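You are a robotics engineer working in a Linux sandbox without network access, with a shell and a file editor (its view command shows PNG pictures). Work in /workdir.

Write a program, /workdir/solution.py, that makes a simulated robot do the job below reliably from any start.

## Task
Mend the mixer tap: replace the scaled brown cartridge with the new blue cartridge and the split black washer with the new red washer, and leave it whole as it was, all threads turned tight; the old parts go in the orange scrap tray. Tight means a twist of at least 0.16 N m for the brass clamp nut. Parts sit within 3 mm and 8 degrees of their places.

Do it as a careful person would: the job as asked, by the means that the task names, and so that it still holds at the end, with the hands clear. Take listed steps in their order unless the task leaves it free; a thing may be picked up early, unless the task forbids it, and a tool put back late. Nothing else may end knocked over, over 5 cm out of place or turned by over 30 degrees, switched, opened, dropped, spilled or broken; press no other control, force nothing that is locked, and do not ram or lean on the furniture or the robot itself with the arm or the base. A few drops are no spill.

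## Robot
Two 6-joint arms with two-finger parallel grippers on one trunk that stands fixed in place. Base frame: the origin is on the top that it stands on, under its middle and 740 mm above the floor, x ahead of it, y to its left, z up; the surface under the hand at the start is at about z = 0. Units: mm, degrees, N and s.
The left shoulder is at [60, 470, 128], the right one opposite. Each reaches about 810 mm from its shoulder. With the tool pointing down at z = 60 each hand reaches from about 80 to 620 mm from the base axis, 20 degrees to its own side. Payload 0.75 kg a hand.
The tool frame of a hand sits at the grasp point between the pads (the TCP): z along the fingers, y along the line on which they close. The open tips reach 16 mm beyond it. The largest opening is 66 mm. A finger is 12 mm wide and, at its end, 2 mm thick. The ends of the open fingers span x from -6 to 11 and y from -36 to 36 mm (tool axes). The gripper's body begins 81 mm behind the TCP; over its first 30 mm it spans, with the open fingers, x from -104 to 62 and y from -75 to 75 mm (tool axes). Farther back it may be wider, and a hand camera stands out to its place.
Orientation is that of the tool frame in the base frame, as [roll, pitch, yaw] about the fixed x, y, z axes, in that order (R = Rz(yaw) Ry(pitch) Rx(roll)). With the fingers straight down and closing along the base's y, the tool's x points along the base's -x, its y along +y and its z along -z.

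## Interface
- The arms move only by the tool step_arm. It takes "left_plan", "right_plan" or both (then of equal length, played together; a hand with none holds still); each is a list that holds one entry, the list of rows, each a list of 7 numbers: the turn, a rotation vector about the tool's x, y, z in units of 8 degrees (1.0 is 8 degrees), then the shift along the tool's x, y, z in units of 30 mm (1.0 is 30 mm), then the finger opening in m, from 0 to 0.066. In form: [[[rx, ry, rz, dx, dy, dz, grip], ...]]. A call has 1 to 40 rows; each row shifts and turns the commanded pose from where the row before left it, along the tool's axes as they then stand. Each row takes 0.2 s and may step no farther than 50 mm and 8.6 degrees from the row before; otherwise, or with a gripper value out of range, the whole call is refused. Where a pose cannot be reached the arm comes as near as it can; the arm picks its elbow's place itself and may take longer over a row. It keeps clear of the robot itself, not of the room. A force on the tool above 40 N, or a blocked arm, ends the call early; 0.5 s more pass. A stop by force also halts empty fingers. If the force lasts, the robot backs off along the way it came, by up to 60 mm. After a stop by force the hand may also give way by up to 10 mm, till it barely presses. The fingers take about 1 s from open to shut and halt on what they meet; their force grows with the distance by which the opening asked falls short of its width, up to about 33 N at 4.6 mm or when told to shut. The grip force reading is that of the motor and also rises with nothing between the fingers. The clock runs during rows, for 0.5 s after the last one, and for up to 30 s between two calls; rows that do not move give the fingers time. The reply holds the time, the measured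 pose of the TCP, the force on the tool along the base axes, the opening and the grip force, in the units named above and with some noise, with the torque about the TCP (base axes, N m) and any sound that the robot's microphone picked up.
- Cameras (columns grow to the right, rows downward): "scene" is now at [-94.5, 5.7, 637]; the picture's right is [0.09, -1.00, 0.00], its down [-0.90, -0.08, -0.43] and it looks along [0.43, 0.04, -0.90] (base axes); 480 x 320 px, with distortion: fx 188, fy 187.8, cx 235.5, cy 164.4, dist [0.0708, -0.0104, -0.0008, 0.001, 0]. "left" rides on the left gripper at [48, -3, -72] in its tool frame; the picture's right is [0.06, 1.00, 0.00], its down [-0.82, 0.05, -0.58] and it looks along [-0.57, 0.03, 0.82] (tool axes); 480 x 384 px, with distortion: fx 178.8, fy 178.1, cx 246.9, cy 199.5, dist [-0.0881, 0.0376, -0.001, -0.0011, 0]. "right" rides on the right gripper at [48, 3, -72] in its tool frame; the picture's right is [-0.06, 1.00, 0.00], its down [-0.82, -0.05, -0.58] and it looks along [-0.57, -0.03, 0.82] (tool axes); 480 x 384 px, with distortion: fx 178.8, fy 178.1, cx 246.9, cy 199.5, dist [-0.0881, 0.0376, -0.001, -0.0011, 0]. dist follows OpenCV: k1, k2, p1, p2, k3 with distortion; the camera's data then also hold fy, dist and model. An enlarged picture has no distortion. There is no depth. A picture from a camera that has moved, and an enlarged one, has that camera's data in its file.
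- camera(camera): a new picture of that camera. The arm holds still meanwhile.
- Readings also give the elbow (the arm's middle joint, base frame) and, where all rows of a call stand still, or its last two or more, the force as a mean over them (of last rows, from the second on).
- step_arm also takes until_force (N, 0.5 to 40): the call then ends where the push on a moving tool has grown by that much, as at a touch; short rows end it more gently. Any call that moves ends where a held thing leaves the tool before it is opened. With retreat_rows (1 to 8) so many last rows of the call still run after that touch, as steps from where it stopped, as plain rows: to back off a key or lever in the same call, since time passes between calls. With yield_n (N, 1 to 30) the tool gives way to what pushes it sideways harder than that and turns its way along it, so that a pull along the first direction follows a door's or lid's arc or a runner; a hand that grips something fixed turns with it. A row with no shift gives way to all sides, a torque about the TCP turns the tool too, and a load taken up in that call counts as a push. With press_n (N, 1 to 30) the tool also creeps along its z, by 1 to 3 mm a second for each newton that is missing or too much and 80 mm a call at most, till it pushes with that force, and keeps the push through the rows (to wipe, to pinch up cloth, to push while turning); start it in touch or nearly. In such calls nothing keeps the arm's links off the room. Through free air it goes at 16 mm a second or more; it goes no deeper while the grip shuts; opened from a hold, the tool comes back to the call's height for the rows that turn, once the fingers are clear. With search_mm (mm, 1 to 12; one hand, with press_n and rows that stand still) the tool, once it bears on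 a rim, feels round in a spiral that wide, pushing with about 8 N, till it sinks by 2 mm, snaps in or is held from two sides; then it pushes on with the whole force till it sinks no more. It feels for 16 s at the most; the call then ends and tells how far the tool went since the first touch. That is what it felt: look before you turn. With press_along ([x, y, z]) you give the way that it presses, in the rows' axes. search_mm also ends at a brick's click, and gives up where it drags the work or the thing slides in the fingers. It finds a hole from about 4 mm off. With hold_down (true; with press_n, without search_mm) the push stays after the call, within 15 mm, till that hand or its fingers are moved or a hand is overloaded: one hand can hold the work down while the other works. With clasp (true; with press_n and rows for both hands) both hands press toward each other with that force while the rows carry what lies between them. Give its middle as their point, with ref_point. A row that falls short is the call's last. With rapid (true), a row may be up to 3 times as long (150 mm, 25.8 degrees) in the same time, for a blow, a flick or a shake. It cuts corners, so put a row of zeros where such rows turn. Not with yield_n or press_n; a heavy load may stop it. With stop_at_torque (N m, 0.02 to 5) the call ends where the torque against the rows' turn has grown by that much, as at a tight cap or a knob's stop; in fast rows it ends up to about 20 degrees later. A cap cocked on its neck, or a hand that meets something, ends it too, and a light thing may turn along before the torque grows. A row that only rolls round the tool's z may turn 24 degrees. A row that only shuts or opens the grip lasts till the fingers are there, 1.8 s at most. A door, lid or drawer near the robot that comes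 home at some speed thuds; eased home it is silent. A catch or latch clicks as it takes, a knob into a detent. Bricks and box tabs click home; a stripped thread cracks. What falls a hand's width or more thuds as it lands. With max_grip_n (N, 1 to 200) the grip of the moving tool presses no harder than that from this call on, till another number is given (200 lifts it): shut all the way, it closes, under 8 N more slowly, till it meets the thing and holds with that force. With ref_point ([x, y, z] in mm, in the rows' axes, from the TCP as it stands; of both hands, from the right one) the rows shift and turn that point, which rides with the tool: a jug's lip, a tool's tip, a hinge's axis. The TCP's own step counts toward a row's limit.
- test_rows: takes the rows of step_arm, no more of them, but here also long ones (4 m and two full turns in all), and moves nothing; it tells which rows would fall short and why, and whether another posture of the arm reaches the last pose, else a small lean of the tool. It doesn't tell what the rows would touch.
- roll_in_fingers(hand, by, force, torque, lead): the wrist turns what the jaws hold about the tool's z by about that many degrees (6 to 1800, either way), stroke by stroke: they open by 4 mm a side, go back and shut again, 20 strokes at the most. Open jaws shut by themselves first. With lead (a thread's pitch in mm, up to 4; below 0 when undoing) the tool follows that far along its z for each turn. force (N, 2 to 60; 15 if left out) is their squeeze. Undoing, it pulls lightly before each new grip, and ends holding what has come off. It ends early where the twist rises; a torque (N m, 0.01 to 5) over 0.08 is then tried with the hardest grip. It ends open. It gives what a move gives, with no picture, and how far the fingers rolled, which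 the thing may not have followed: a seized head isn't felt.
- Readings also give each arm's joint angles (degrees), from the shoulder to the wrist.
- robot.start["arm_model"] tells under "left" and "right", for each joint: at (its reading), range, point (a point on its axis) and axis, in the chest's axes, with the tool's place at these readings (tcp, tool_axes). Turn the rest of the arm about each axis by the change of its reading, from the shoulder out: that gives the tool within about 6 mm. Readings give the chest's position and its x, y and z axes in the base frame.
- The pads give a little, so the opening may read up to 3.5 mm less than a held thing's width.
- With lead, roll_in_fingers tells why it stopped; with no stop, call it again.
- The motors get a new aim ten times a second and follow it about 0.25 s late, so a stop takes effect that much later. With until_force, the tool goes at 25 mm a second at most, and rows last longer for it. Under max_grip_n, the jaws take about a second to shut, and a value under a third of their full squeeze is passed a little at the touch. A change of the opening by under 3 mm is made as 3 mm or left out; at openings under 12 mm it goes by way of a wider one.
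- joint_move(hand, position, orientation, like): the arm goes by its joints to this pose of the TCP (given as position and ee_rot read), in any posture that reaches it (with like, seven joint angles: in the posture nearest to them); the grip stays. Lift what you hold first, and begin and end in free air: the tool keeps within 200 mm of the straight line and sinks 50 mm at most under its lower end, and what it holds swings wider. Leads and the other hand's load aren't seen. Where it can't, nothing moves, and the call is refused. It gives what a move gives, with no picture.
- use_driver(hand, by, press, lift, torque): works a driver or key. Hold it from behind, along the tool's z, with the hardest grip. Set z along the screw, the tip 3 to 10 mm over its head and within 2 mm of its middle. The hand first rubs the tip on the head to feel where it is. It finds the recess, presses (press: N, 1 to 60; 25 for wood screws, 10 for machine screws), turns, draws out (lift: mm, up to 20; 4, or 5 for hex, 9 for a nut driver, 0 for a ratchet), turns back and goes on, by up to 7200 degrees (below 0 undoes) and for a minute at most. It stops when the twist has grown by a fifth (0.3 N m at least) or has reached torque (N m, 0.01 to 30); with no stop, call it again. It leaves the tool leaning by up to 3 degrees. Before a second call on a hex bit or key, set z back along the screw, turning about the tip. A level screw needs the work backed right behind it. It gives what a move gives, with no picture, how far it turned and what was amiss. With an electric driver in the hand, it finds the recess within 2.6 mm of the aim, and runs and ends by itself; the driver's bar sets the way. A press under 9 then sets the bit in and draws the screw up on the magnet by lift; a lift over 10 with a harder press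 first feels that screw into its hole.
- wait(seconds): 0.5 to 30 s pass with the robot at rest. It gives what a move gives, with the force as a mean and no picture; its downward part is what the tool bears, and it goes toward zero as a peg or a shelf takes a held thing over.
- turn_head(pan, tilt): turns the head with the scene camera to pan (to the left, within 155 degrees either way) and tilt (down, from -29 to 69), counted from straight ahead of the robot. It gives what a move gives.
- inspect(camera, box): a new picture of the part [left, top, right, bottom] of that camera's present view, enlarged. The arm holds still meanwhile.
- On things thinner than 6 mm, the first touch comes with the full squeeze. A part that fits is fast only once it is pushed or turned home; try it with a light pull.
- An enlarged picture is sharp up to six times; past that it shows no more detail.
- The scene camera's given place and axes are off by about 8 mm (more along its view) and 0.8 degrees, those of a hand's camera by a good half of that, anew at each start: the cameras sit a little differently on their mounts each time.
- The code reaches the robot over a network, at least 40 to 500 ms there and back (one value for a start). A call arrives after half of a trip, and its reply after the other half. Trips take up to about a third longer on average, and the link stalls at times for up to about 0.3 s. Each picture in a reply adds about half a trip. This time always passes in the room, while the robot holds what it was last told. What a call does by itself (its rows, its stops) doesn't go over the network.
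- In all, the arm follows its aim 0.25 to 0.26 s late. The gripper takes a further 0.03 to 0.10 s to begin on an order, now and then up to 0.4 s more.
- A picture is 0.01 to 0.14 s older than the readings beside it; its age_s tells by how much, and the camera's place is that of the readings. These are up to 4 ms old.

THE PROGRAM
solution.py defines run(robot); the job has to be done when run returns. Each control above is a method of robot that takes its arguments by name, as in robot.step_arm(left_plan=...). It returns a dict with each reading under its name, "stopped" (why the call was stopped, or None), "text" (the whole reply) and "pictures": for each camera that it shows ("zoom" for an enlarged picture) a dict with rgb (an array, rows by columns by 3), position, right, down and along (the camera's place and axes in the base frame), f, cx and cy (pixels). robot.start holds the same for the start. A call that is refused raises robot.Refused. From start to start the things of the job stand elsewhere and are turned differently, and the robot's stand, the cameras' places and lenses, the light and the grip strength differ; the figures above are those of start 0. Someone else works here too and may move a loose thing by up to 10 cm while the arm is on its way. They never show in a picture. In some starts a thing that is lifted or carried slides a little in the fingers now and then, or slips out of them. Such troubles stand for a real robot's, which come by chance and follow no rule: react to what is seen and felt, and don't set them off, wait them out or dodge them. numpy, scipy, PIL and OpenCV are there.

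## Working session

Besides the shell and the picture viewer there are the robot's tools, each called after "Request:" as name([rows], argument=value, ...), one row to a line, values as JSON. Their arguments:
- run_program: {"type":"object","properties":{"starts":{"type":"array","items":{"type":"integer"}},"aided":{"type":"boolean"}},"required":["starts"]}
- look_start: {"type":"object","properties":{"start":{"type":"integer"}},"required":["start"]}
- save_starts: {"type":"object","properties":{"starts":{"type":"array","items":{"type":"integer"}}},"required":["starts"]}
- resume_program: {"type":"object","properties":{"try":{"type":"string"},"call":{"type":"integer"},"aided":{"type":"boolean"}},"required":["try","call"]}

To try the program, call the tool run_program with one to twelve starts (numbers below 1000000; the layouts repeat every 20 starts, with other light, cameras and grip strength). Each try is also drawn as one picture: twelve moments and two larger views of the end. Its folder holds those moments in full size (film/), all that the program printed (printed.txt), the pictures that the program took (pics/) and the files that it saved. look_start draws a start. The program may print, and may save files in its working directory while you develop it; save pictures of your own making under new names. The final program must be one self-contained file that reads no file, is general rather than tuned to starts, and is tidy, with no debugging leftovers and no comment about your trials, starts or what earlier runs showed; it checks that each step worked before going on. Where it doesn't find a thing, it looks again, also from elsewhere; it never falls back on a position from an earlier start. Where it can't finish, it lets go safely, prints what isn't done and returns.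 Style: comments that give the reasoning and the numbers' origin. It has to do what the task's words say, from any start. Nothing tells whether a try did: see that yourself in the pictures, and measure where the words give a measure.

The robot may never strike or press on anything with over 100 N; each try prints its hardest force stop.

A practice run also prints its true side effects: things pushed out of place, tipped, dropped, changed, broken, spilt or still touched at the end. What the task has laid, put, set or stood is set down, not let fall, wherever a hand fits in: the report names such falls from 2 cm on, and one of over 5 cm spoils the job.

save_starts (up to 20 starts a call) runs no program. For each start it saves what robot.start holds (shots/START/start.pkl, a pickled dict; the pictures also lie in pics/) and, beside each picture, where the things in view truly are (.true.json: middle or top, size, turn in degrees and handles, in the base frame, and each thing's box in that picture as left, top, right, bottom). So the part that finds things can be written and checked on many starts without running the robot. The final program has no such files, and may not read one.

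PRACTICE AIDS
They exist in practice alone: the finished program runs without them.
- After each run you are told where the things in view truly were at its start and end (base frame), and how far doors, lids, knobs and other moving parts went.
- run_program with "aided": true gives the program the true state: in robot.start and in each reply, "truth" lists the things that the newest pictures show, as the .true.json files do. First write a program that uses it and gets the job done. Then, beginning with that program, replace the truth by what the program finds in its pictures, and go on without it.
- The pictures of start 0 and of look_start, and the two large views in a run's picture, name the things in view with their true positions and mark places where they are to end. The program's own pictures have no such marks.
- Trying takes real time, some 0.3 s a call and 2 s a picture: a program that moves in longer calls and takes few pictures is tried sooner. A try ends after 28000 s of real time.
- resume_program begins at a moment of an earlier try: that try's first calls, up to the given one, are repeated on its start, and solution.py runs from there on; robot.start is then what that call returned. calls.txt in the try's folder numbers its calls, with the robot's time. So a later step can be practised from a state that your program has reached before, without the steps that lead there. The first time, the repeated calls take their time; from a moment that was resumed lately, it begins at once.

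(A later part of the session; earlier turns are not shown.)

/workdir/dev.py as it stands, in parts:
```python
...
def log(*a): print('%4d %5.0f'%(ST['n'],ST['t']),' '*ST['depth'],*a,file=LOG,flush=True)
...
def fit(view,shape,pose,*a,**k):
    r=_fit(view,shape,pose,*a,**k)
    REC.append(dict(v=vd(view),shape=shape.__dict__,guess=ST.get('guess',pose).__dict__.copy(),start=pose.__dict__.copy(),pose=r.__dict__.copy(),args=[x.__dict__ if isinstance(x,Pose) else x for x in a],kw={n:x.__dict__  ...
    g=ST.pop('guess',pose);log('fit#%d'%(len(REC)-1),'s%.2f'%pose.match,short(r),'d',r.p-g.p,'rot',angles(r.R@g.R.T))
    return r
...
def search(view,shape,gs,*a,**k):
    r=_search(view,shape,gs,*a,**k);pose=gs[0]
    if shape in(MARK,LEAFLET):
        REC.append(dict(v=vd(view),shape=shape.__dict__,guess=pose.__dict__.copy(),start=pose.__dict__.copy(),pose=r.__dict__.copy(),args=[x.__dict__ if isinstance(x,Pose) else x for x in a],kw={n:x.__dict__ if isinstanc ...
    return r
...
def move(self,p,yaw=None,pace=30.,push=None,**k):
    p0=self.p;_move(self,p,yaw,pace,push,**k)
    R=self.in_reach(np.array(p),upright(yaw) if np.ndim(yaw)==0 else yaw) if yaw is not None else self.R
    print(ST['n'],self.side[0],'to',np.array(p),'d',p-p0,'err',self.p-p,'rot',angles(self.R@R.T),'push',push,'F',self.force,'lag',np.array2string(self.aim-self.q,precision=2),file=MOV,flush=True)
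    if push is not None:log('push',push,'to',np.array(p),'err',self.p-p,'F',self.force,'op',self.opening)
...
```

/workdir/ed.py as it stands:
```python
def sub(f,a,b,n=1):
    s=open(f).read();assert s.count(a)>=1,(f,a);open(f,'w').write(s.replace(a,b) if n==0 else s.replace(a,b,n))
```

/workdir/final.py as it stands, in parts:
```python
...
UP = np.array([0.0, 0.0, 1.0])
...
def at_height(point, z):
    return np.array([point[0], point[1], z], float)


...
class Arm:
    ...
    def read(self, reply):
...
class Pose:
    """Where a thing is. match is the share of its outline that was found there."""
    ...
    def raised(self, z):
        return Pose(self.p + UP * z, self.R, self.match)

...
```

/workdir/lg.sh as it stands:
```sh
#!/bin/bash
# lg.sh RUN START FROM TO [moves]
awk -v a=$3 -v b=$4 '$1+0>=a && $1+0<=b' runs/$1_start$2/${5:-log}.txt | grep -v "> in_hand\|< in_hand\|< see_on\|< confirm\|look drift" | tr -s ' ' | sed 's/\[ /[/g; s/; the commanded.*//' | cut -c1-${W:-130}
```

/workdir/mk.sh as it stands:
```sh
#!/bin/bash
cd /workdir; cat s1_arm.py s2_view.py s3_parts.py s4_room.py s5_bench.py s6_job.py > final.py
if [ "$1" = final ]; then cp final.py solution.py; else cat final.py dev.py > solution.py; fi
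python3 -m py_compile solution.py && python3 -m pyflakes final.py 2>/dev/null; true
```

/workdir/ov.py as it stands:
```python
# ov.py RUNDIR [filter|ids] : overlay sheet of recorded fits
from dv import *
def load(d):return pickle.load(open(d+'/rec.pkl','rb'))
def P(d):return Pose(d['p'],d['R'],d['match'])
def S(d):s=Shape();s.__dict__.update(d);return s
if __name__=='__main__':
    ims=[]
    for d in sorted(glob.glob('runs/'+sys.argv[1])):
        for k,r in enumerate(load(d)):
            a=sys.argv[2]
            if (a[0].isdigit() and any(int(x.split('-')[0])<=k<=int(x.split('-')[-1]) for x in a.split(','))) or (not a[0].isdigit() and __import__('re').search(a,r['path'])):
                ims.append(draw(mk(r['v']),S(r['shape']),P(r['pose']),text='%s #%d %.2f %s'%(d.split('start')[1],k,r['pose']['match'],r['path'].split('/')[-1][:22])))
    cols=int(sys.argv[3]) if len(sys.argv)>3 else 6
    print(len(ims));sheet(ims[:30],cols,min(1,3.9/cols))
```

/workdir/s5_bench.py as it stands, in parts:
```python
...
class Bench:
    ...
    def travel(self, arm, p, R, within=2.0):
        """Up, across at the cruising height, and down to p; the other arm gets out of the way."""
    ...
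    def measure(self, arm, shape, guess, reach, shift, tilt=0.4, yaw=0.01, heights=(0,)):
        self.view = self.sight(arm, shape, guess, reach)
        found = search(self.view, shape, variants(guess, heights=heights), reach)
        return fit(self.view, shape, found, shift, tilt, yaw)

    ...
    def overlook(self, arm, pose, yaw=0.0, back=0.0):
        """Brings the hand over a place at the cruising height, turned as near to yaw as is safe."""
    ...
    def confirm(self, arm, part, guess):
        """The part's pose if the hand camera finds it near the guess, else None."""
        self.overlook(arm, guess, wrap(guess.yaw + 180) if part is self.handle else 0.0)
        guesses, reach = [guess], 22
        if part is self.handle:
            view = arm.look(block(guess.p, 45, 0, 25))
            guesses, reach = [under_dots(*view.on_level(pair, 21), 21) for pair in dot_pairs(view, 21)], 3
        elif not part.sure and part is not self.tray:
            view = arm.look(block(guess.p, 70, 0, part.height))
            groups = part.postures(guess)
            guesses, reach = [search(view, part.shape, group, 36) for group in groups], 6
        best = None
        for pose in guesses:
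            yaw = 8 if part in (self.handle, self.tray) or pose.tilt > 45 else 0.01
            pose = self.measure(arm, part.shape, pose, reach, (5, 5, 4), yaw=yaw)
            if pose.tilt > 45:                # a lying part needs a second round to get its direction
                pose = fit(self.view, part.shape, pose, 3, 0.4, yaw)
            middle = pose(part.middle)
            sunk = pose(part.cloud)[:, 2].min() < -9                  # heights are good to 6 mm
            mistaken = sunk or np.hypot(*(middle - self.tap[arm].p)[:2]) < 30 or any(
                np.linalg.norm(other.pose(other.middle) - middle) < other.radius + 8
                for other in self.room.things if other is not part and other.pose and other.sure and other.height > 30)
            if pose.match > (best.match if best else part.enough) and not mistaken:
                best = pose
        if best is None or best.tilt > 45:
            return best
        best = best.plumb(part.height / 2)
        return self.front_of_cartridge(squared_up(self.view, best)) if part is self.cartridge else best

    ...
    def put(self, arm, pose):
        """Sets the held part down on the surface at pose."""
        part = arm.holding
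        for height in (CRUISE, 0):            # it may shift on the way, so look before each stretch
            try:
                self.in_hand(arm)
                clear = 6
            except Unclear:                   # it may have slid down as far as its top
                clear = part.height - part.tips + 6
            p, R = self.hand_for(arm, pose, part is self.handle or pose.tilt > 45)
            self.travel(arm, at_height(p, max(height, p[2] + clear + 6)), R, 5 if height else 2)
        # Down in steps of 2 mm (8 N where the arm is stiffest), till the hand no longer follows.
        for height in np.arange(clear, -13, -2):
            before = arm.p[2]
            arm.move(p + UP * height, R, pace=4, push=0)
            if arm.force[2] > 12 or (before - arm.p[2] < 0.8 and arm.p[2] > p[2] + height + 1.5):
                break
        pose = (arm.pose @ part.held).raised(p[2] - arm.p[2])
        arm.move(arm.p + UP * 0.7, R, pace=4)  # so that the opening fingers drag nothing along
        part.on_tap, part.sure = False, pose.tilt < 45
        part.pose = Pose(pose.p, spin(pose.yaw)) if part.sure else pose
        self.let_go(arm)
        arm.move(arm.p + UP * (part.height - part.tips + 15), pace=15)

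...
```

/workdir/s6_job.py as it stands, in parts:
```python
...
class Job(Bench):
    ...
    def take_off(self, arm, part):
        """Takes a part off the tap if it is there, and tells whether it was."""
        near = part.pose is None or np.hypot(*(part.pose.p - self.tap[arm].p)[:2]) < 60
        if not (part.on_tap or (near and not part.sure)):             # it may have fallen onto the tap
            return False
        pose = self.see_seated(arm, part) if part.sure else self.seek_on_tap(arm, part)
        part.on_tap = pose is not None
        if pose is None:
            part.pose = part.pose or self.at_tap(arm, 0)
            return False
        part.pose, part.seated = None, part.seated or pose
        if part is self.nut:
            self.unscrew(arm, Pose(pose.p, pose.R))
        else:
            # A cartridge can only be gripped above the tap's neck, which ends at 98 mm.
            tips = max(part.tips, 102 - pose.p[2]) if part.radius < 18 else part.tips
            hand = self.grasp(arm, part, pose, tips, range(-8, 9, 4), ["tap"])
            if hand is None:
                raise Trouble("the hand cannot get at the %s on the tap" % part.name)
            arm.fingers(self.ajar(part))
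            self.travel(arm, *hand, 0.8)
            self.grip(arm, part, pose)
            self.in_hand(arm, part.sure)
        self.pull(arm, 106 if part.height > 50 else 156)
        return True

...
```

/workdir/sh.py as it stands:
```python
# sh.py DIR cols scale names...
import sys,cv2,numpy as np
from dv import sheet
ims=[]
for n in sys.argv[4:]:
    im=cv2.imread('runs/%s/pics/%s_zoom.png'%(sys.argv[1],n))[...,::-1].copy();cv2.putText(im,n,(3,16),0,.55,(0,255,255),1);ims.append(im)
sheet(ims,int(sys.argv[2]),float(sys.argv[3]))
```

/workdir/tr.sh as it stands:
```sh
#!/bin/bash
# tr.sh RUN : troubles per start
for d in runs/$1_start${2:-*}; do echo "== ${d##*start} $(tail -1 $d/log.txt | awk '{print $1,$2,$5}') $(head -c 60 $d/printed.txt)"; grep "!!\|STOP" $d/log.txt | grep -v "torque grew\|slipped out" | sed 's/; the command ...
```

```bash
cd /workdir && ./lg.sh 041 57 198 232 | grep -v "lined\|!! [pst]" | cut -c1-120 | head -24; python3 sh.py 041_start48 3 1 $(ls runs/041_start48/pics | grep zoom | sed 's/_zoom.*//' | sort -un | sed -n '1,400p' | awk '{print}' | tr '\n' ' ' | cut -d' ' -f1-1) ; grep -n "inspect" runs/041_start48/calls.txt | awk -F'[: ]+' '$2>=136 && $2<=152' | cut -c1-100; ls runs/041_start48/pics | grep png | sed -n 28,48p | tr '\n' ' '
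```

```text
 202 307 shut l 27.4 at [344.4 196.2 22.9] yaw -45
 203 307 fit#28 s0.94 P[343.3 199.7 4.0] y0 t0.0 m0.44 d [1.5 0.9 -0.4] rot [-0.0 0.0 0.1]
 204 309 > locate l tray
 204 309 > confirm l tray P[334.4 193.0 0.4] y54 t0.0 m0.81
 207 313 T split black washer [329.0, 186.0, 196.0] y -18.0 t 1 [191.0, 200.0]
 207 313 fit#29 s0.87 P[334.3 192.8 0.6] y54 t0.0 m0.81 d [-0.2 -0.1 0.2] rot [0.0 0.0 -0.0]
 207 313 < locate l
 207 313 > put l P[352.1 217.0 4.6] y0 t0.0 m0.00
 208 313 fit#30 s0.44 P[331.3 194.1 188.7] y45 t4.4 m0.40 d [0.8 -0.1 -2.0] rot [-0.0 -3.9 0.0]
 209 313 fit#31 s0.00 P[330.9 194.2 189.4] y45 t4.7 m0.47 d [0.7 -0.2 -1.3] rot [-0.3 -4.2 0.0]
 211 317 T split black washer [352.0, 210.0, 191.0] y 42.0 t 4 [186.0, 196.0]
 211 317 fit#32 s0.47 P[352.4 217.5 183.3] y105 t1.3 m0.40 d [0.8 0.0 -1.9] rot [1.0 -0.9 0.0]
 214 322 push 0 to [354.8 219.3 32.7] err [0.5 -0.7 -0.6] F [0.9 -0.8 3.0] op 27.0
 215 323 push 0 to [354.8 219.3 30.7] err [2.0 1.1 -0.1] F [1.6 -2.6 4.0] op 27.0
 216 325 push 0 to [354.8 219.3 28.7] err [0.7 -0.0 0.7] F [1.3 -1.5 4.5] op 27.0
 217 326 push 0 to [354.8 219.3 26.7] err [-0.7 0.9 -0.9] F [0.1 0.3 3.4] op 27.0
 218 327 push 0 to [354.8 219.3 24.7] err [-1.2 1.1 -0.4] F [-5.6 4.1 3.6] op 27.0
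 219 328 push 0 to [354.8 219.3 22.7] err [1.0 -0.8 0.2] F [-2.8 2.4 5.6] op 27.0
 220 330 push 0 to [354.8 219.3 20.7] err [1.1 -0.8 2.1] F [2.0 -1.7 10.1] op 27.4
 223 334 > locate l tray
 224 336 > confirm l tray P[334.3 192.8 0.6] y54 t0.0 m0.81
 227 340 T split black washer [353.0, 208.0, 8.0] y 41.0 t 0 [4.0, 12.0]
 227 340 T orange scrap tray [336.0, 185.0, 13.0] y -127.0 t 0 [0.0, 25.0]
 227 340 fit#33 s0.96 P[335.9 191.9 0.9] y53 t0.1 m0.87 d [1.6 -1.0 0.3] rot [0.0 0.1 -0.5]
137:137 220.5 s inspect
138:138 221.3 s inspect
139:139 221.8 s inspect
140:140 222.3 s inspect
142:142 224.1 s inspect
144:144 230.1 s inspect
146:146 236.4 s inspect
147:147 236.8 s inspect
148:148 237.3 s inspect
149:149 237.7 s inspect
150:150 238.2 s inspect
151:151 238.6 s inspect
152:152 239.1 s inspect
109_zoom.png 151_zoom.png 155_zoom.png 158_zoom.png 166_zoom.png 167_zoom.png 168_zoom.png 169_zoom.png 171_zoom.png 174_zoom.png 176_zoom.png 177_zoom.png 178_zoom.png 179_zoom.png 180_zoom.png 181_zoom.png 182_zoom.png 183_zoom.png 184_zoom.png 187_zoom.png 188_zoom.png 
```

```bash
cd /workdir && ./lg.sh 041 56 500 545 | grep -v "lined\|!! [pst]" | cut -c1-120 | tail -22; echo ...; ./lg.sh 041 56 545 745 | grep "> put\|> pick\|shut\|T new blue\|STOP" | cut -c1-110 | head -40
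```

```text
 522 649 fit#110 s0.30 P[454.8 86.5 3.4] y161 t0.4 m0.20 d [-3.2 2.1 3.4] rot [-0.4 0.2 0.0]
 523 649 fit#111 s0.68 P[426.1 96.7 14.7] y-19 t89.9 m0.57 d [-1.0 -1.3 -0.3] rot [-0.0 -0.1 0.7]
 523 649 fit#112 s0.57 P[426.1 96.7 14.2] y-19 t90.1 m0.55 d [0.1 -0.0 -0.4] rot [0.1 0.2 0.0]
 523 649 < locate l
 523 649 > pick l new cartridge
 527 654 fit#113 s0.54 P[427.4 92.0 14.8] y-20 t90.1 m0.42 d [1.2 -4.7 0.6] rot [0.0 0.0 -0.5]
 533 660 shut l 29.1 at [465.3 78.2 24.5] yaw -19
 534 660 fit#114 s0.42 P[427.8 92.0 16.7] y-20 t90.2 m0.35 d [0.5 0.1 1.9] rot [0.0 0.1 -0.2]
 534 660 !! in_hand Unclear it is not clear how the new cartridge lies in the fingers
 534 660 !! fetch Unclear it is not clear how the new cartridge lies in the fingers
 534 660 !! fit_cartridge Unclear it is not clear how the new cartridge lies in the fingers
 534 660 > free_hands
 534 660 > stand_by l (l)
 534 660 > put l P[280.0 60.5 15.0] y-1 t90.0 m0.00
 535 660 fit#115 s0.42 P[427.2 91.1 20.7] y-19 t97.3 m0.44 d [0.3 -0.9 5.9] rot [2.2 6.9 1.4]
 536 660 fit#116 s0.00 P[427.2 91.2 20.5] y-19 t97.6 m0.45 d [0.3 -1.1 5.7] rot [2.5 7.0 1.2]
 539 665 T new blue cartridge [291.0, 73.0, 194.0] y -82.0 t 98 [166.0, 221.0]
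 539 665 fit#117 s0.44 P[277.7 59.1 201.3] y-1 t88.7 m0.45 d [0.5 0.5 -1.5] rot [-0.1 -0.7 0.4]
 540 665 fit#118 s0.00 P[278.0 59.2 200.4] y-1 t88.1 m0.42 d [0.6 0.3 -1.9] rot [0.1 -1.1 -0.5]
 543 670 push 0 to [319.0 59.9 30.4] err [0.0 1.3 -1.7] F [-3.9 8.9 3.3] op 28.7
 544 671 push 0 to [319.0 59.9 28.4] err [0.2 -0.4 0.6] F [-1.6 2.6 3.5] op 28.7
 545 672 push 0 to [319.0 59.9 26.4] err [0.2 -0.5 2.4] F [1.4 -3.5 6.5] op 28.7
...
 552 683 T new blue cartridge [298.0, 80.0, 14.0] y -92.0 t 90 [-8.0, 36.0]
 567 698 > pick l new cartridge
 577 708 shut l 28.3 at [327.2 69.4 20.2] yaw -2
 578 708 T new blue cartridge [297.0, 82.0, 14.0] y -91.0 t 90 [-8.0, 36.0]
 579 710 > put l P[161.4 -20.5 15.0] y15 t90.0 m0.00
 580 710 T new blue cartridge [295.0, 83.0, 39.0] y -92.0 t 89 [17.0, 62.0]
 584 715 T new blue cartridge [171.0, -5.0, 196.0] y -69.0 t 97 [169.0, 223.0]
 598 734 T new blue cartridge [182.0, -5.0, 14.0] y -75.0 t 90 [-7.0, 36.0]
 600 734 > pick r new cartridge
 612 747 shut r 28.3 at [180.7 -0.8 25.6] yaw 14
 613 747 T new blue cartridge [182.0, -7.0, 14.0] y -75.0 t 90 [-7.0, 36.0]
 614 749 > put r P[350.0 40.6 15.0] y-179 t90.0 m0.00
 615 749 T new blue cartridge [183.0, -10.0, 42.0] y -75.0 t 90 [20.0, 63.0]
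 618 753 T new blue cartridge [313.0, 36.0, 199.0] y -87.0 t 92 [177.0, 222.0]
 631 768 T new blue cartridge [311.0, 35.0, 14.0] y -90.0 t 90 [-8.0, 36.0]
 633 768 > pick r new cartridge
 644 780 shut r 29.8 at [342.0 36.9 22.8] yaw 1
 645 780 T new blue cartridge [310.0, 33.0, 14.0] y -91.0 t 90 [-8.0, 36.0]
 646 782 > put r P[275.6 60.4 15.0] y-30 t90.0 m0.00
 647 782 T new blue cartridge [309.0, 31.0, 37.0] y -91.0 t 90 [15.0, 59.0]
 650 786 T new blue cartridge [286.0, 56.0, 190.0] y -117.0 t 92 [168.0, 212.0]
 665 809 T new blue cartridge [286.0, 50.0, 14.0] y -121.0 t 90 [-7.0, 36.0]
 674 818 > pick r new cartridge
 685 830 shut r 28.5 at [313.4 37.3 26.1] yaw -30
 686 830 T new blue cartridge [287.0, 51.0, 14.0] y -121.0 t 90 [-8.0, 36.0]
 687 832 > put r P[275.4 60.1 15.0] y-31 t90.0 m0.00
 688 832 T new blue cartridge [286.0, 50.0, 41.0] y -121.0 t 90 [19.0, 63.0]
 690 834 T new blue cartridge [286.0, 54.0, 188.0] y -116.0 t 92 [166.0, 210.0]
 704 853 T new blue cartridge [286.0, 51.0, 14.0] y -120.0 t 90 [-7.0, 36.0]
 714 863 > pick r new cartridge
 728 879 shut r 28.3 at [319.0 31.3 18.5] yaw -30
 729 879 T new blue cartridge [286.0, 51.0, 15.0] y -121.0 t 90 [-7.0, 37.0]
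 730 880 > put r P[310.0 40.0 0.0] y-179 t0.0 m0.00
 731 880 T new blue cartridge [285.0, 50.0, 40.0] y -121.0 t 90 [18.0, 62.0]
 737 889 T new blue cartridge [313.0, 32.0, 166.0] y -4.0 t 179 [125.0, 208.0]
 741 894 STOP stopped in row 1 (right hand): the force on the tool passed its limit at 40 N (the readings are 
 741 894 > put r P[310.0 40.0 0.0] y-179 t0.0 m0.00
 742 894 T new blue cartridge [320.0, 37.0, 41.0] y -3.0 t 179 [0.0, 82.0]
```

```bash
cd /workdir && python3 - <<'E'
from ed import sub
B,J='s5_bench.py','s6_job.py'
sub(B,"""            if pose.tilt > 45:                # a lying part needs a second round to get its direction
                pose = fit(self.view, part.shape, pose, 3, 0.4, yaw)
""","""            if 45 < pose.tilt < 135:          # a lying part needs a second round to get its direction
                pose = fit(self.view, part.shape, pose, 3, 0.4, yaw)
""")
sub(B,"""        if best is None or best.tilt > 45:
            return best
""","""        if best and best.tilt > 45:           # the flanks of the tap can pass for it, but from one place only
            self.overlook(arm, Pose(best(part.middle)), arm.yaw, 40)
            best = self.measure(arm, part.shape, best, 7, 3, yaw=3)
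            return best if best.match > part.enough - 0.1 else None
        if best is None:
            return None
""")
sub(J,"np.hypot(*(part.pose.p - self.tap[arm].p)[:2]) < 60","np.hypot(*(part.pose.p - self.tap[arm].p)[:2]) < 120")
sub(B,"""            self.travel(arm, at_height(p, max(height, p[2] + clear + 6)), R, 5 if height else 2)
""","""            try:
                self.travel(arm, at_height(p, max(height, p[2] + clear + 6)), R, 5 if height else 2)
            except Trouble:
                if height or not (arm.holding and arm.stopped):
                    raise
                clear = arm.p[2] - p[2]       # it has met the table already
""")
sub(B,"""        pose = (arm.pose @ part.held).raised(p[2] - arm.p[2])
        arm.move(arm.p + UP * 0.7, R, pace=4)  # so that the opening fingers drag nothing along
        part.on_tap, part.sure = False, pose.tilt < 45
""","""        pose = (arm.pose @ part.held).raised(p[2] - arm.p[2])
        part.on_tap, part.sure = False, pose.tilt < 45 and arm.p[2] < p[2] + 10
        arm.move(arm.p + UP * 0.7, R, pace=4)  # so that the opening fingers drag nothing along
""")
E
sed -i "s/^INJ=dict(p=[0-9.]*/INJ=dict(p=0.0/" dev.py; ./mk.sh; mkdir -p old/v042; cp s?_*.py dev.py old/v042/
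```

```text
(no output)
```

Request:
run_program(starts=[60,62,63,64,66,67,69,70,71,74,76,79], aided=true)

```text
start 60: the program ran to its end; ended at 777 s after 472 calls; force stops 0; side effects: none; picture: runs/042_start60/film.png
truly, at the start (base frame, mm): new blue cartridge middle [202.0, -143.0, 41.0], turned 46.0 degrees; new red washer middle [108.0, -177.0, 4.0], turned 168.0 degrees; chrome shroud middle [230.0, 0.0, 108.0], turned -90.0 degrees; mixer handle middle [199.0, 0.0, 145.0], turned -90.0 degrees; scrap tray top [151.0, 247.0, 4.0], turned -124.0 degrees; leaflet middle [530.0, -131.0, 133.0], turned -79.0 degrees; orange scrap tray middle [151.0, 247.0, 13.0], turned -124.0 degrees
truly, at the end (base frame, mm): new blue cartridge middle [228.0, 0.0, 107.0], turned -90.0 degrees; chrome shroud middle [230.0, 0.0, 108.0], turned -89.0 degrees; mixer handle middle [199.0, 0.0, 145.0], turned -90.0 degrees; scaled brown cartridge middle [133.0, 222.0, 45.0], turned -62.0 degrees; split black washer middle [167.0, 270.0, 8.0], turned -30.0 degrees; scrap tray top [152.0, 247.0, 4.0], turned -124.0 degrees; orange scrap tray middle [152.0, 247.0, 13.0], turned -124.0 degrees; leaflet middle [530.0, -131.0, 133.0], turned -79.0 degrees
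The tap is mended, and the old parts are in the tray.

start 62: the program ran to its end; ended at 762 s after 595 calls; force stops 1, the hardest at 40 N; side effects: none; picture: runs/042_start62/film.png
truly, at the start (base frame, mm): new blue cartridge middle [154.0, -116.0, 41.0], turned -81.0 degrees; new red washer middle [224.0, -211.0, 4.0], turned 60.0 degrees; chrome shroud middle [280.0, -50.0, 108.0], turned -90.0 degrees; mixer handle middle [249.0, -50.0, 145.0], turned -90.0 degrees; scrap tray top [185.0, 256.0, 4.0], turned -96.0 degrees; leaflet middle [491.0, 2.0, 133.0], turned -94.0 degrees; orange scrap tray middle [185.0, 256.0, 13.0], turned -96.0 degrees
truly, at the end (base frame, mm): new red washer middle [279.0, -50.0, 120.0], turned 72.0 degrees; chrome shroud middle [280.0, -50.0, 108.0], turned -90.0 degrees; mixer handle middle [249.0, -49.0, 145.0], turned -91.0 degrees; scaled brown cartridge middle [176.0, 222.0, 45.0], turned -40.0 degrees; split black washer middle [182.0, 285.0, 8.0], turned -164.0 degrees; scrap tray top [185.0, 256.0, 4.0], turned -96.0 degrees; orange scrap tray middle [185.0, 256.0, 13.0], turned -96.0 degrees
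The tap is mended, and the old parts are in the tray.

start 63: the program ran to its end; ended at 770 s after 629 calls; force stops 0; side effects: none; picture: runs/042_start63/film.png
truly, at the start (base frame, mm): new blue cartridge middle [299.0, -272.0, 41.0], turned -156.0 degrees; new red washer middle [184.0, -147.0, 4.0], turned 82.0 degrees; chrome shroud middle [330.0, -50.0, 108.0], turned -90.0 degrees; mixer handle middle [299.0, -50.0, 145.0], turned -90.0 degrees; scrap tray top [185.0, 193.0, 4.0], turned -94.0 degrees; orange scrap tray middle [185.0, 193.0, 13.0], turned -94.0 degrees; leaflet middle [622.0, -69.0, 133.0], turned -78.0 degrees
truly, at the end (base frame, mm): new blue cartridge middle [328.0, -50.0, 107.0], turned -88.0 degrees; new red washer middle [329.0, -51.0, 120.0], turned 82.0 degrees; chrome shroud middle [330.0, -50.0, 108.0], turned -90.0 degrees; mixer handle middle [300.0, -51.0, 145.0], turned -88.0 degrees; scaled brown cartridge middle [184.0, 162.0, 45.0], turned -24.0 degrees; split black washer middle [189.0, 221.0, 8.0], turned -24.0 degrees; scrap tray top [186.0, 193.0, 4.0], turned -94.0 degrees; orange scrap tray middle [186.0, 193.0, 13.0], turned -94.0 degrees
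The tap is mended, and the old parts are in the tray.

start 64: the program ran to its end; ended at 756 s after 583 calls; force stops 1, the hardest at 40 N; side effects: none; picture: runs/042_start64/film.png
truly, at the start (base frame, mm): new blue cartridge middle [245.0, -234.0, 41.0], turned 122.0 degrees; new red washer middle [323.0, -104.0, 4.0], turned -51.0 degrees; chrome shroud middle [330.0, 50.0, 108.0], turned -90.0 degrees; mixer handle middle [300.0, 50.0, 145.0], turned -90.0 degrees; scrap tray top [180.0, 213.0, 4.0], turned -63.0 degrees; orange scrap tray middle [180.0, 213.0, 13.0], turned -63.0 degrees; leaflet middle [577.0, 112.0, 133.0], turned -110.0 degrees
truly, at the end (base frame, mm): new blue cartridge middle [329.0, 50.0, 107.0], turned -90.0 degrees; new red washer middle [330.0, 51.0, 120.0], turned -51.0 degrees; chrome shroud middle [330.0, 50.0, 108.0], turned -90.0 degrees; mixer handle middle [300.0, 50.0, 145.0], turned -90.0 degrees; scaled brown cartridge middle [193.0, 187.0, 45.0], turned -121.0 degrees; split black washer middle [165.0, 240.0, 8.0], turned -151.0 degrees; scrap tray top [180.0, 213.0, 4.0], turned -63.0 degrees; orange scrap tray middle [180.0, 213.0, 13.0], turned -63.0 degrees
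The tap is mended, and the old parts are in the tray.

start 66: the program ran to its end; ended at 657 s after 533 calls; force stops 0; side effects: none; picture: runs/042_start66/film.png
truly, at the start (base frame, mm): new blue cartridge middle [141.0, -213.0, 41.0], turned 115.0 degrees; new red washer middle [216.0, -268.0, 4.0], turned -72.0 degrees; chrome shroud middle [180.0, -50.0, 108.0], turned -90.0 degrees; mixer handle middle [149.0, -50.0, 145.0], turned -90.0 degrees; scrap tray top [147.0, 260.0, 4.0], turned -95.0 degrees; leaflet middle [459.0, -134.0, 133.0], turned -72.0 degrees; orange scrap tray middle [147.0, 260.0, 13.0], turned -95.0 degrees
truly, at the end (base frame, mm): new blue cartridge middle [179.0, -50.0, 107.0], turned -90.0 degrees; new red washer middle [179.0, -51.0, 120.0], turned -101.0 degrees; chrome shroud middle [180.0, -50.0, 108.0], turned -90.0 degrees; mixer handle middle [149.0, -50.0, 145.0], turned -90.0 degrees; scaled brown cartridge middle [136.0, 229.0, 45.0], turned -34.0 degrees; split black washer middle [141.0, 290.0, 8.0], turned -2.0 degrees; scrap tray top [138.0, 260.0, 4.0], turned -94.0 degrees; orange scrap tray middle [138.0, 260.0, 13.0], turned -94.0 degrees; leaflet middle [459.0, -134.0, 133.0], turned -72.0 degrees
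The tap is mended, and the old parts are in the tray.

start 67: the program ran to its end; ended at 626 s after 510 calls; force stops 0; side effects: none; picture: runs/042_start67/film.png
truly, at the start (base frame, mm): new blue cartridge middle [237.0, 75.0, 41.0], turned 101.0 degrees; new red washer middle [76.0, -253.0, 4.0], turned 8.0 degrees; chrome shroud middle [180.0, -50.0, 108.0], turned -90.0 degrees; mixer handle middle [149.0, -50.0, 145.0], turned -90.0 degrees; scrap tray top [193.0, 217.0, 4.0], turned -125.0 degrees; leaflet middle [412.0, -37.0, 133.0], turned -94.0 degrees; orange scrap tray middle [193.0, 217.0, 13.0], turned -125.0 degrees
truly, at the end (base frame, mm): new blue cartridge middle [178.0, -50.0, 107.0], turned -90.0 degrees; chrome shroud middle [180.0, -50.0, 108.0], turned -90.0 degrees; mixer handle middle [149.0, -50.0, 145.0], turned -90.0 degrees; scaled brown cartridge middle [175.0, 193.0, 45.0], turned -60.0 degrees; split black washer middle [211.0, 241.0, 8.0], turned -44.0 degrees; scrap tray top [193.0, 217.0, 4.0], turned -125.0 degrees; orange scrap tray middle [193.0, 217.0, 13.0], turned -125.0 degrees; leaflet middle [412.0, -37.0, 133.0], turned -94.0 degrees
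The tap is mended, and the old parts are in the tray.

start 69: the program ran to its end; ended at 888 s after 688 calls; force stops 1, the hardest at 40 N; side effects: none; picture: runs/042_start69/film.png
truly, at the start (base frame, mm): new blue cartridge middle [157.0, -159.0, 41.0], turned -97.0 degrees; new red washer middle [301.0, -284.0, 4.0], turned -8.0 degrees; chrome shroud middle [330.0, -50.0, 108.0], turned -90.0 degrees; mixer handle middle [299.0, -50.0, 145.0], turned -90.0 degrees; scrap tray top [260.0, 108.0, 4.0], turned -127.0 degrees; leaflet middle [561.0, -25.0, 133.0], turned -75.0 degrees; orange scrap tray middle [260.0, 108.0, 13.0], turned -127.0 degrees
truly, at the end (base frame, mm): chrome shroud middle [330.0, -50.0, 108.0], turned -90.0 degrees; mixer handle middle [299.0, -50.0, 145.0], turned -90.0 degrees; scaled brown cartridge middle [237.0, 86.0, 45.0], turned -75.0 degrees; split black washer middle [278.0, 132.0, 8.0], turned -165.0 degrees; scrap tray top [260.0, 109.0, 4.0], turned -127.0 degrees; orange scrap tray middle [260.0, 109.0, 13.0], turned -127.0 degrees
The tap is mended, and the old parts are in the tray.

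start 70: the program ran to its end; ended at 672 s after 510 calls; force stops 1, the hardest at 40 N; side effects: none; picture: runs/042_start70/film.png
truly, at the start (base frame, mm): new blue cartridge middle [143.0, -43.0, 41.0], turned -92.0 degrees; new red washer middle [375.0, -165.0, 4.0], turned 98.0 degrees; chrome shroud middle [330.0, 0.0, 108.0], turned -90.0 degrees; mixer handle middle [299.0, 0.0, 145.0], turned -90.0 degrees; scrap tray top [194.0, 145.0, 4.0], turned -112.0 degrees; orange scrap tray middle [194.0, 145.0, 13.0], turned -112.0 degrees; leaflet middle [600.0, -8.0, 133.0], turned -74.0 degrees
truly, at the end (base frame, mm): new blue cartridge middle [329.0, 0.0, 107.0], turned -91.0 degrees; new red washer middle [330.0, 0.0, 120.0], turned 112.0 degrees; chrome shroud middle [330.0, 0.0, 108.0], turned -90.0 degrees; mixer handle middle [300.0, 1.0, 145.0], turned -91.0 degrees; scaled brown cartridge middle [182.0, 116.0, 45.0], turned -61.0 degrees; split black washer middle [204.0, 174.0, 8.0], turned -30.0 degrees; scrap tray top [194.0, 145.0, 4.0], turned -112.0 degrees; orange scrap tray middle [194.0, 145.0, 13.0], turned -112.0 degrees
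The tap is mended, and the old parts are in the tray.

start 71: the program ran to its end; ended at 741 s after 606 calls; force stops 0; side effects: none; picture: runs/042_start71/film.png
truly, at the start (base frame, mm): new blue cartridge middle [377.0, -132.0, 41.0], turned 72.0 degrees; new red washer middle [252.0, -215.0, 4.0], turned 10.0 degrees; chrome shroud middle [280.0, -50.0, 108.0], turned -90.0 degrees; mixer handle middle [249.0, -50.0, 145.0], turned -90.0 degrees; scrap tray top [386.0, 223.0, 4.0], turned -89.0 degrees; orange scrap tray middle [386.0, 223.0, 13.0], turned -89.0 degrees; leaflet middle [568.0, 68.0, 133.0], turned -86.0 degrees
truly, at the end (base frame, mm): new blue cartridge middle [278.0, -50.0, 107.0], turned -89.0 degrees; new red washer middle [279.0, -51.0, 120.0], turned 8.0 degrees; chrome shroud middle [280.0, -50.0, 108.0], turned -90.0 degrees; mixer handle middle [249.0, -50.0, 145.0], turned -90.0 degrees; scaled brown cartridge middle [381.0, 186.0, 45.0], turned -43.0 degrees; split black washer middle [380.0, 248.0, 8.0], turned -134.0 degrees; scrap tray top [381.0, 216.0, 4.0], turned -89.0 degrees; orange scrap tray middle [381.0, 216.0, 13.0], turned -89.0 degrees
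The tap is mended, and the old parts are in the tray.

start 74: the program ran to its end; ended at 750 s after 552 calls; force stops 0; side effects: none; picture: runs/042_start74/film.png
truly, at the start (base frame, mm): new blue cartridge middle [234.0, -266.0, 41.0], turned 173.0 degrees; new red washer middle [269.0, -368.0, 4.0], turned -87.0 degrees; chrome shroud middle [230.0, -100.0, 108.0], turned -90.0 degrees; mixer handle middle [199.0, -100.0, 145.0], turned -90.0 degrees; scrap tray top [112.0, 204.0, 4.0], turned -67.0 degrees; leaflet middle [428.0, -218.0, 133.0], turned -86.0 degrees
truly, at the end (base frame, mm): chrome shroud middle [230.0, -100.0, 108.0], turned -91.0 degrees; mixer handle middle [200.0, -98.0, 145.0], turned -93.0 degrees; scaled brown cartridge middle [123.0, 179.0, 45.0], turned -125.0 degrees; split black washer middle [98.0, 230.0, 8.0], turned -120.0 degrees; scrap tray top [112.0, 204.0, 4.0], turned -67.0 degrees; orange scrap tray middle [112.0, 204.0, 13.0], turned -67.0 degrees; leaflet middle [428.0, -218.0, 133.0], turned -86.0 degrees
The tap is mended, and the old parts are in the tray.

start 76: the program ran to its end; ended at 775 s after 603 calls; force stops 0; side effects: none; picture: runs/042_start76/film.png
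truly, at the start (base frame, mm): new blue cartridge middle [181.0, -334.0, 41.0], turned -21.0 degrees; new red washer middle [279.0, -288.0, 4.0], turned -41.0 degrees; chrome shroud middle [330.0, -100.0, 108.0], turned -90.0 degrees; mixer handle middle [299.0, -100.0, 145.0], turned -90.0 degrees; scrap tray top [178.0, 145.0, 4.0], turned -89.0 degrees; leaflet middle [555.0, -196.0, 133.0], turned -102.0 degrees
truly, at the end (base frame, mm): chrome shroud middle [330.0, -100.0, 108.0], turned -91.0 degrees; mixer handle middle [299.0, -100.0, 145.0], turned -90.0 degrees; scaled brown cartridge middle [182.0, 112.0, 45.0], turned 65.0 degrees; split black washer middle [177.0, 172.0, 8.0], turned 30.0 degrees; scrap tray top [178.0, 145.0, 4.0], turned -89.0 degrees; orange scrap tray middle [178.0, 145.0, 13.0], turned -89.0 degrees; leaflet middle [555.0, -196.0, 133.0], turned -102.0 degrees
The tap is mended, and the old parts are in the tray.

start 79: the program ran to its end; ended at 650 s after 521 calls; force stops 0; side effects: none; picture: runs/042_start79/film.png
truly, at the start (base frame, mm): new blue cartridge middle [264.0, -272.0, 41.0], turned 30.0 degrees; new red washer middle [133.0, -232.0, 4.0], turned -43.0 degrees; chrome shroud middle [280.0, -100.0, 108.0], turned -90.0 degrees; mixer handle middle [249.0, -100.0, 145.0], turned -90.0 degrees; scrap tray top [205.0, 215.0, 4.0], turned -111.0 degrees; orange scrap tray middle [205.0, 215.0, 13.0], turned -111.0 degrees; leaflet middle [533.0, -76.0, 133.0], turned -71.0 degrees
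truly, at the end (base frame, mm): new blue cartridge middle [279.0, -100.0, 107.0], turned -89.0 degrees; new red washer middle [280.0, -100.0, 120.0], turned -44.0 degrees; chrome shroud middle [280.0, -100.0, 108.0], turned -89.0 degrees; mixer handle middle [249.0, -100.0, 145.0], turned -90.0 degrees; scaled brown cartridge middle [194.0, 189.0, 45.0], turned -52.0 degrees; split black washer middle [219.0, 242.0, 8.0], turned -15.0 degrees; scrap tray top [206.0, 215.0, 4.0], turned -111.0 degrees; orange scrap tray middle [206.0, 215.0, 13.0], turned -111.0 degrees
The tap is mended, and the old parts are in the tray.
```

```bash
cd /workdir && ./tr.sh 042; cat > /tmp/end.py <<'E'
import sys,glob,re
for d in sorted(glob.glob('runs/%s_start*'%sys.argv[1])):
    L=open(d+'/log.txt').read().split('\n');T={}
    for l in L:
        m=re.search(r' T (.*?) \[(.*?)\] y (\S+) t (\S+)',l)
        if m:T[m.group(1)]=[float(x) for x in m.group(2).split(',')]+[float(m.group(3)),float(m.group(4))]
    tw=[re.search(r'twist (\S+)',l).group(1) for l in L if ' roll 3 ' in l]
    print(d.split('start')[1],*['%s %.0f/%.0f'%(k.split()[-1][:4],v[2],v[4]) for k,v in T.items() if k.split()[0] in('new','brass')],'tw',' '.join(tw[-8:]))
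E
python3 /tmp/end.py 042
```

```text
== 60 472 776 591 The tap is mended, and the old parts are in the tray.
== 62 595 762 581 The tap is mended, and the old parts are in the tray.
251 STOP the force on the tool passed its limit at 40 N
251 !! pull the old cartridge does not come off
== 63 629 770 599 The tap is mended, and the old parts are in the tray.
183 !! pick the old washer has gone from under the hand
== 64 583 756 580 The tap is mended, and the old parts are in the tray.
195 STOP the force on the tool passed its limit at 40 N
195 !! pull the old cartridge does not come off
== 66 533 657 520 The tap is mended, and the old parts are in the tray.
== 67 510 626 496 The tap is mended, and the old parts are in the tray.
== 69 688 888 672 The tap is mended, and the old parts are in the tray.
208 STOP the held thing left the tool
272 STOP the force on the tool passed its limit at 40 N
503 STOP the held thing left the tool
== 70 510 672 513 The tap is mended, and the old parts are in the tray.
503 STOP the force on the tool passed its limit at 40 N
== 71 606 741 578 The tap is mended, and the old parts are in the tray.
221 !! in_hand Unclear it is not clear how the old cartridge lies in the fingers
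== 74 552 750 594 The tap is mended, and the old parts are in the tray.
== 76 603 775 603 The tap is mended, and the old parts are in the tray.
188 STOP the held thing left the tool
== 79 521 650 517 The tap is mended, and the old parts are in the tray.
60 cart 107/0 wash 120/0 nut 108/0 tw 0.33 0.39 0.38 0.35 0.21 0.19 0.5 0.7
62 cart 107/0 wash 120/0 nut 108/0 tw 0.31 0.34 0.36 0.59 0.59
63 cart 107/0 wash 120/0 nut 108/0 tw 0.32 0.48 0.34 0.26 0.25 0.56 0.76
64 cart 107/0 wash 120/0 nut 108/0 tw 0.38 0.35 0.41 0.31 0.16 0.17 0.47 0.7
66 cart 107/0 wash 120/0 nut 108/0 tw 0.25 0.4 0.33 0.29 0.12 0.38 0.57 0.82
67 cart 107/0 wash 120/0 nut 108/0 tw 0.36 0.37 0.37 0.25 0.21 0.45 0.64
69 cart 107/0 wash 120/0 nut 108/0 tw 0.4 0.48 0.37 0.28 0.1 0.33 0.62 0.83
70 cart 107/0 wash 120/0 nut 108/0 tw 0.1 0.3 0.35 0.57 0.9
71 cart 107/0 wash 120/0 nut 108/0 tw 0.32 0.36 0.2 0.12 0.34 0.35 0.44 0.62
74 cart 107/0 wash 120/0 nut 108/0 tw 0.08 0.27 0.29 0.43 0.42 0.36 0.73 0.89
76 cart 107/0 wash 120/0 nut 108/0 tw 0.32 0.22 0.12 0.34 0.55 0.89
79 cart 107/0 wash 120/0 nut 108/0 tw 0.38 0.36 0.4 0.32 0.27 0.13 0.44 0.62
```

```bash
cd /workdir && for a in "69 200 212" "69 495 508" "76 180 192" "70 498 510" "71 212 224"; do set -- $a; ./lg.sh 042 $1 $2 $3 | grep -v "lined\|!! [pstf]\|> take\|< take\|> free\|> park\|> locate\|> conf" | cut -c1-120 | tail -9; echo; done
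```

```text
 204 289 T split black washer [247.0, 106.0, 191.0] y 91.0 t 2 [187.0, 196.0]
 204 289 fit#23 s0.89 P[262.4 114.2 0.5] y53 t0.0 m0.84 d [6.3 4.5 0.5] rot [0.0 0.0 0.1]
 204 289 < locate l
 204 289 > put l P[280.4 138.2 4.5] y0 t0.0 m0.00
 205 289 fit#24 s0.40 P[252.4 112.2 183.9] y0 t4.0 m0.40 d [1.0 -0.1 -1.9] rot [-0.1 -4.6 0.1]
 207 292 T split black washer [277.0, 131.0, 188.0] y 150.0 t 5 [182.0, 193.0]
 207 292 fit#25 s0.40 P[280.6 137.7 178.5] y60 t1.0 m0.40 d [-0.2 0.1 -1.7] rot [0.9 -0.7 0.1]
 208 295 STOP stopped in row 6 (left hand): the held thing left the tool
 211 302 > scrap old washer

 501 647 shut r 42.9 at [412.6 -332.6 27.3] yaw -0
 502 647 T brass clamp nut [410.0, -333.0, 20.0] y 177.0 t 0 [0.0, 39.0]
 502 647 fit#79 s0.88 P[409.6 -332.5 1.1] y180 t0.1 m0.90 d [0.1 0.1 -0.6] rot [0.0 0.1 -0.1]
 503 650 STOP stopped in row 4 (right hand): the held thing left the tool
 506 657 > fit_nut nut
 508 658 T brass clamp nut [409.0, -333.0, 19.0] y 180.0 t 0 [0.0, 39.0]

 183 253 T split black washer [177.0, 157.0, 189.0] y 150.0 t 1 [185.0, 194.0]
 183 253 fit#23 s0.87 P[175.7 131.8 2.3] y91 t0.2 m0.79 d [-4.0 -16.6 2.3] rot [-0.1 0.1 0.1]
 183 253 < locate l
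 183 253 > put l P[175.3 161.8 6.3] y0 t0.0 m0.00
 184 253 fit#24 s0.50 P[175.9 144.6 187.1] y59 t2.0 m0.48 d [0.0 -0.1 -4.5] rot [-0.2 -1.5 0.0]
 186 256 T split black washer [174.0, 173.0, 177.0] y -120.0 t 0 [173.0, 181.0]
 186 256 fit#25 s0.48 P[175.0 163.2 173.8] y150 t3.3 m0.47 d [-0.2 0.3 -1.2] rot [1.4 0.7 -0.0]
 188 260 STOP stopped in row 6 (left hand): the held thing left the tool
 191 267 > scrap old washer

 503 661 STOP stopped in row 7 (right hand): the force on the tool passed its limit at 40 N (the readings are from after
 503 661 HEARD heard: snap
 503 661 push 28 to [335.6 0.2 173.6] err [-1.3 -0.7 -0.2] F [-9.6 -16.6 -7.1] op 12.4
 504 663 > is_home handle 2.50
 504 663 > see_on_tap r 135 156
 507 666 T mixer handle [300.0, 1.0, 145.0] y -91.0 t 0 [135.0, 156.0]
 507 666 fit#74 s1.00 P[331.4 -0.3 136.3] y179 t0.0 m1.00 d [0.2 -0.2 -1.1] rot [0.0 0.0 -1.3]
 507 666 < is_home True
 510 672 END real 513

 216 290 fit#27 s0.55 P[283.0 -60.5 69.7] y178 t0.4 m0.65 d [-0.6 -2.6 0.2] rot [0.4 -0.2 -1.8]
 216 290 < see_seated P[282.7 -60.9 69.7] y178 t0.0 m0.65
 220 296 shut r 29.0 at [284.9 -58.6 120.9] yaw -0
 221 296 fit#28 s0.65 P[283.5 -59.2 68.7] y178 t0.3 m0.39 d [0.8 -0.8 -1.1] rot [0.3 0.0 0.1]
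 221 296 !! in_hand Unclear it is not clear how the old cartridge lies in the fingers
 224 301 > scrap old cartridge
 224 301 > seek_on_tap r old cartridge
```

```bash
cd /workdir && cat > /tmp/creep.py <<'E'
import pickle,glob,sys,re,numpy as np
for g in sys.argv[2:]:
  for f in sorted(glob.glob('runs/%s_start*/rec.pkl'%g)):
    out=[]
    for k,r in enumerate(pickle.load(open(f,'rb'))):
        if re.search(sys.argv[1]+'.*in_hand:$',r['path']) and r['v']['hand']:
            p,R,op,q=r['v']['hand'];l=(r['pose']['p']-p)@R
            st='pick' in r['path'] or 'take_off' in r['path']
            out.append(('| %s%.0f '%('T' if 'pick' in r['path'] else 'O',op) if st else '')+'%.1f'%(l[2]-16))
    print(f[5:-8].replace('_start','/'),' '.join(out))
E
python3 /tmp/creep.py 'scrap:old washer' 036 037 042
```

```text
036/0 | O31 2.5 2.6 2.5
036/10 | O31 1.9 1.2 1.1
036/11 | O31 2.5 2.5 2.5 | T26 0.8 1.5 2.4
036/12 | O31 1.0 0.8 0.8
036/13 | O31 4.5 4.5 4.6 | T26 2.4 3.6 4.5
036/18 | O30 3.8 3.8 3.8
036/19 | O30 3.7 3.6 3.6 | T26 4.3 5.6 7.0
036/2 | O31 2.0 1.7 1.6 | T27 0.4 0.9 1.1 1.9
036/24 | O31 0.6 0.2 0.2
036/28 | O31 4.5 4.0 4.0 | T27 3.0 3.6 4.3
036/3 | O31 2.6 2.1 2.1 | T27 4.2 7.9 6.4 10.2 8.3
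036/7 | O31 5.3 6.4 6.4
037/1 | O31 1.9 1.5 1.6 | T27 5.5 7.9 10.6 8.9
037/13 | O31 3.5 3.1 3.1 | T26 3.2 4.9 6.1
037/14 | O31 1.9 1.4 1.4 | T26 1.9 2.9 3.6
037/15 | O31 3.3 3.3 3.4 | T27 1.9 3.0 3.7
037/16 | O31 6.2 5.4 5.4 | T27 1.2 1.9 1.8 1.4
037/17 | O31 2.9 2.6 2.6
037/2 | O31 -2.2 -2.2 -2.2 | T26 2.5 4.1 3.4 4.9
037/4 | O31 2.2 2.0 2.0
037/5 | O31 -0.7 -1.0 -0.9
037/6 | O31 3.3 2.9 2.9
037/8 | O31 1.8 1.6 1.6 | T26 2.0 3.2 4.8
037/9 | O31 3.6 3.2 | T26 4.9 7.4 9.0
042/60 | O31 1.8 1.2 1.1
042/62 | O31 3.6 3.7 6.8 | T26 2.2 6.3 7.0
042/63 | O31 6.1 5.9 5.9 | T27 3.0 4.9 8.0 6.3
042/64 | O31 2.6 2.8 2.9
042/66 | O31 -1.9 -2.4 -2.3
042/67 | O31 3.7 3.0 2.9
042/69 | O31 4.8 4.4 4.4 | T26 7.1 9.0 10.3 | T27 2.0 3.2 2.7 3.3
042/70 | O31 1.7 1.2 1.2
042/71 | O31 2.4 2.1 2.2 | T26 -0.9 -0.0 0.5
042/74 | O30 2.4 2.3 2.4 | T26 6.7 10.5 13.4
042/76 | O31 2.9 3.0 3.1 | T26 1.4 5.9 6.9 | T27 4.0 5.5 6.4
042/79 | O31 3.9 3.6 3.6 | T26 2.6 4.0 5.3
```

```bash
cd /workdir && ./lg.sh 042 76 170 189 moves | cut -c1-120; ./lg.sh 042 76 188 196 | grep " T "; ./lg.sh 042 69 206 209 moves | cut -c1-120; ./lg.sh 042 69 208 216 | grep " T "; grep -n "^18[6-9] " runs/042_start76/calls.txt | cut -c1-200; python3 ov.py 042_start76 21-25 5
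```

```text
170 l to [188.1 -10.1 205.0] d [0.0 0.0 10.3] err [0.3 -0.7 0.5] rot [0.0 0.0 0.0] push None F [-4.0 17.8 -7.8] lag [0.1
171 l to [184.5 -27.5 205.0] d [-3.9 -16.7 -0.5] err [0.9 -0.5 0.6] rot [-0.2 0.4 -0.4] push None F [-4.6 20.6 -7.9] lag
172 l to [184.5 -27.5 53.1] d [-0.9 0.5 -152.5] err [0.6 -2.5 2.8] rot [-0.4 -0.1 0.4] push None F [1.2 -0.4 4.2] lag [0
173 l to [184.5 -27.5 43.1] d [-0.6 2.5 -12.8] err [-0.3 -0.0 -0.5] rot [0.0 -0.0 -0.2] push None F [0.4 -2.3 4.5] lag [
175 l fingers 50 drift [-0.3 1.5 -1.2]
176 l to [184.7 -26.5 25.1] d [0.7 -0.3 -16.4] err [0.5 -0.0 1.0] rot [0.0 0.0 -0.1] push None F [0.3 -2.1 4.3] lag [-0.
177 l to [184.7 -26.5 20.1] d [-0.5 0.0 -6.0] err [-0.1 -0.1 0.0] rot [0.1 -0.0 0.2] push None F [1.4 -2.2 4.4] lag [0.1
178 l fingers 0 drift [0.2 0.4 -1.5]
180 l to [184.5 -26.7 48.4] d [0.0 0.0 30.0] err [0.1 2.7 -4.7] rot [0.0 0.0 0.0] push None F [0.9 -2.2 -8.3] lag [-0.10
181 l to [184.6 -24.0 205.0] d [0.0 0.0 161.3] err [1.3 1.0 -1.9] rot [0.0 0.0 0.0] push None F [-2.1 13.4 -7.6] lag [-0
182 l to [179.7 148.4 205.0] d [-6.2 171.4 1.9] err [-0.9 -1.9 4.3] rot [-1.2 0.1 -0.4] push None F [3.2 -11.3 3.3] lag 
185 l to [173.9 165.4 205.0] d [-5.0 18.9 -3.9] err [0.0 0.3 -8.1] rot [1.7 0.4 -0.3] push None F [4.0 -10.5 3.9] lag [0
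187 l to [174.7 165.7 196.7] d [0.9 0.2 0.0] err [0.9 -0.2 1.2] rot [-0.0 -0.4 0.2] push None F [3.8 -10.7 3.7] lag [-0.
 196 276 T split black washer [177.0, 173.0, 8.0] y -135.0 t 0 [4.0, 12.0]
206 l to [283.9 141.4 205.0] d [28.6 30.0 -3.8] err [0.4 -0.5 -0.1] rot [-0.3 -0.1 -0.2] push None F [8.0 -11.9 3.7] lag
 216 311 T split black washer [277.0, 128.0, 8.0] y 150.0 t 0 [4.0, 12.0]
186:186 256.2 s inspect
187:187 257.5 s step_arm
188:188 260.3 s step_arm
189:189 262.4 s wait
5
```

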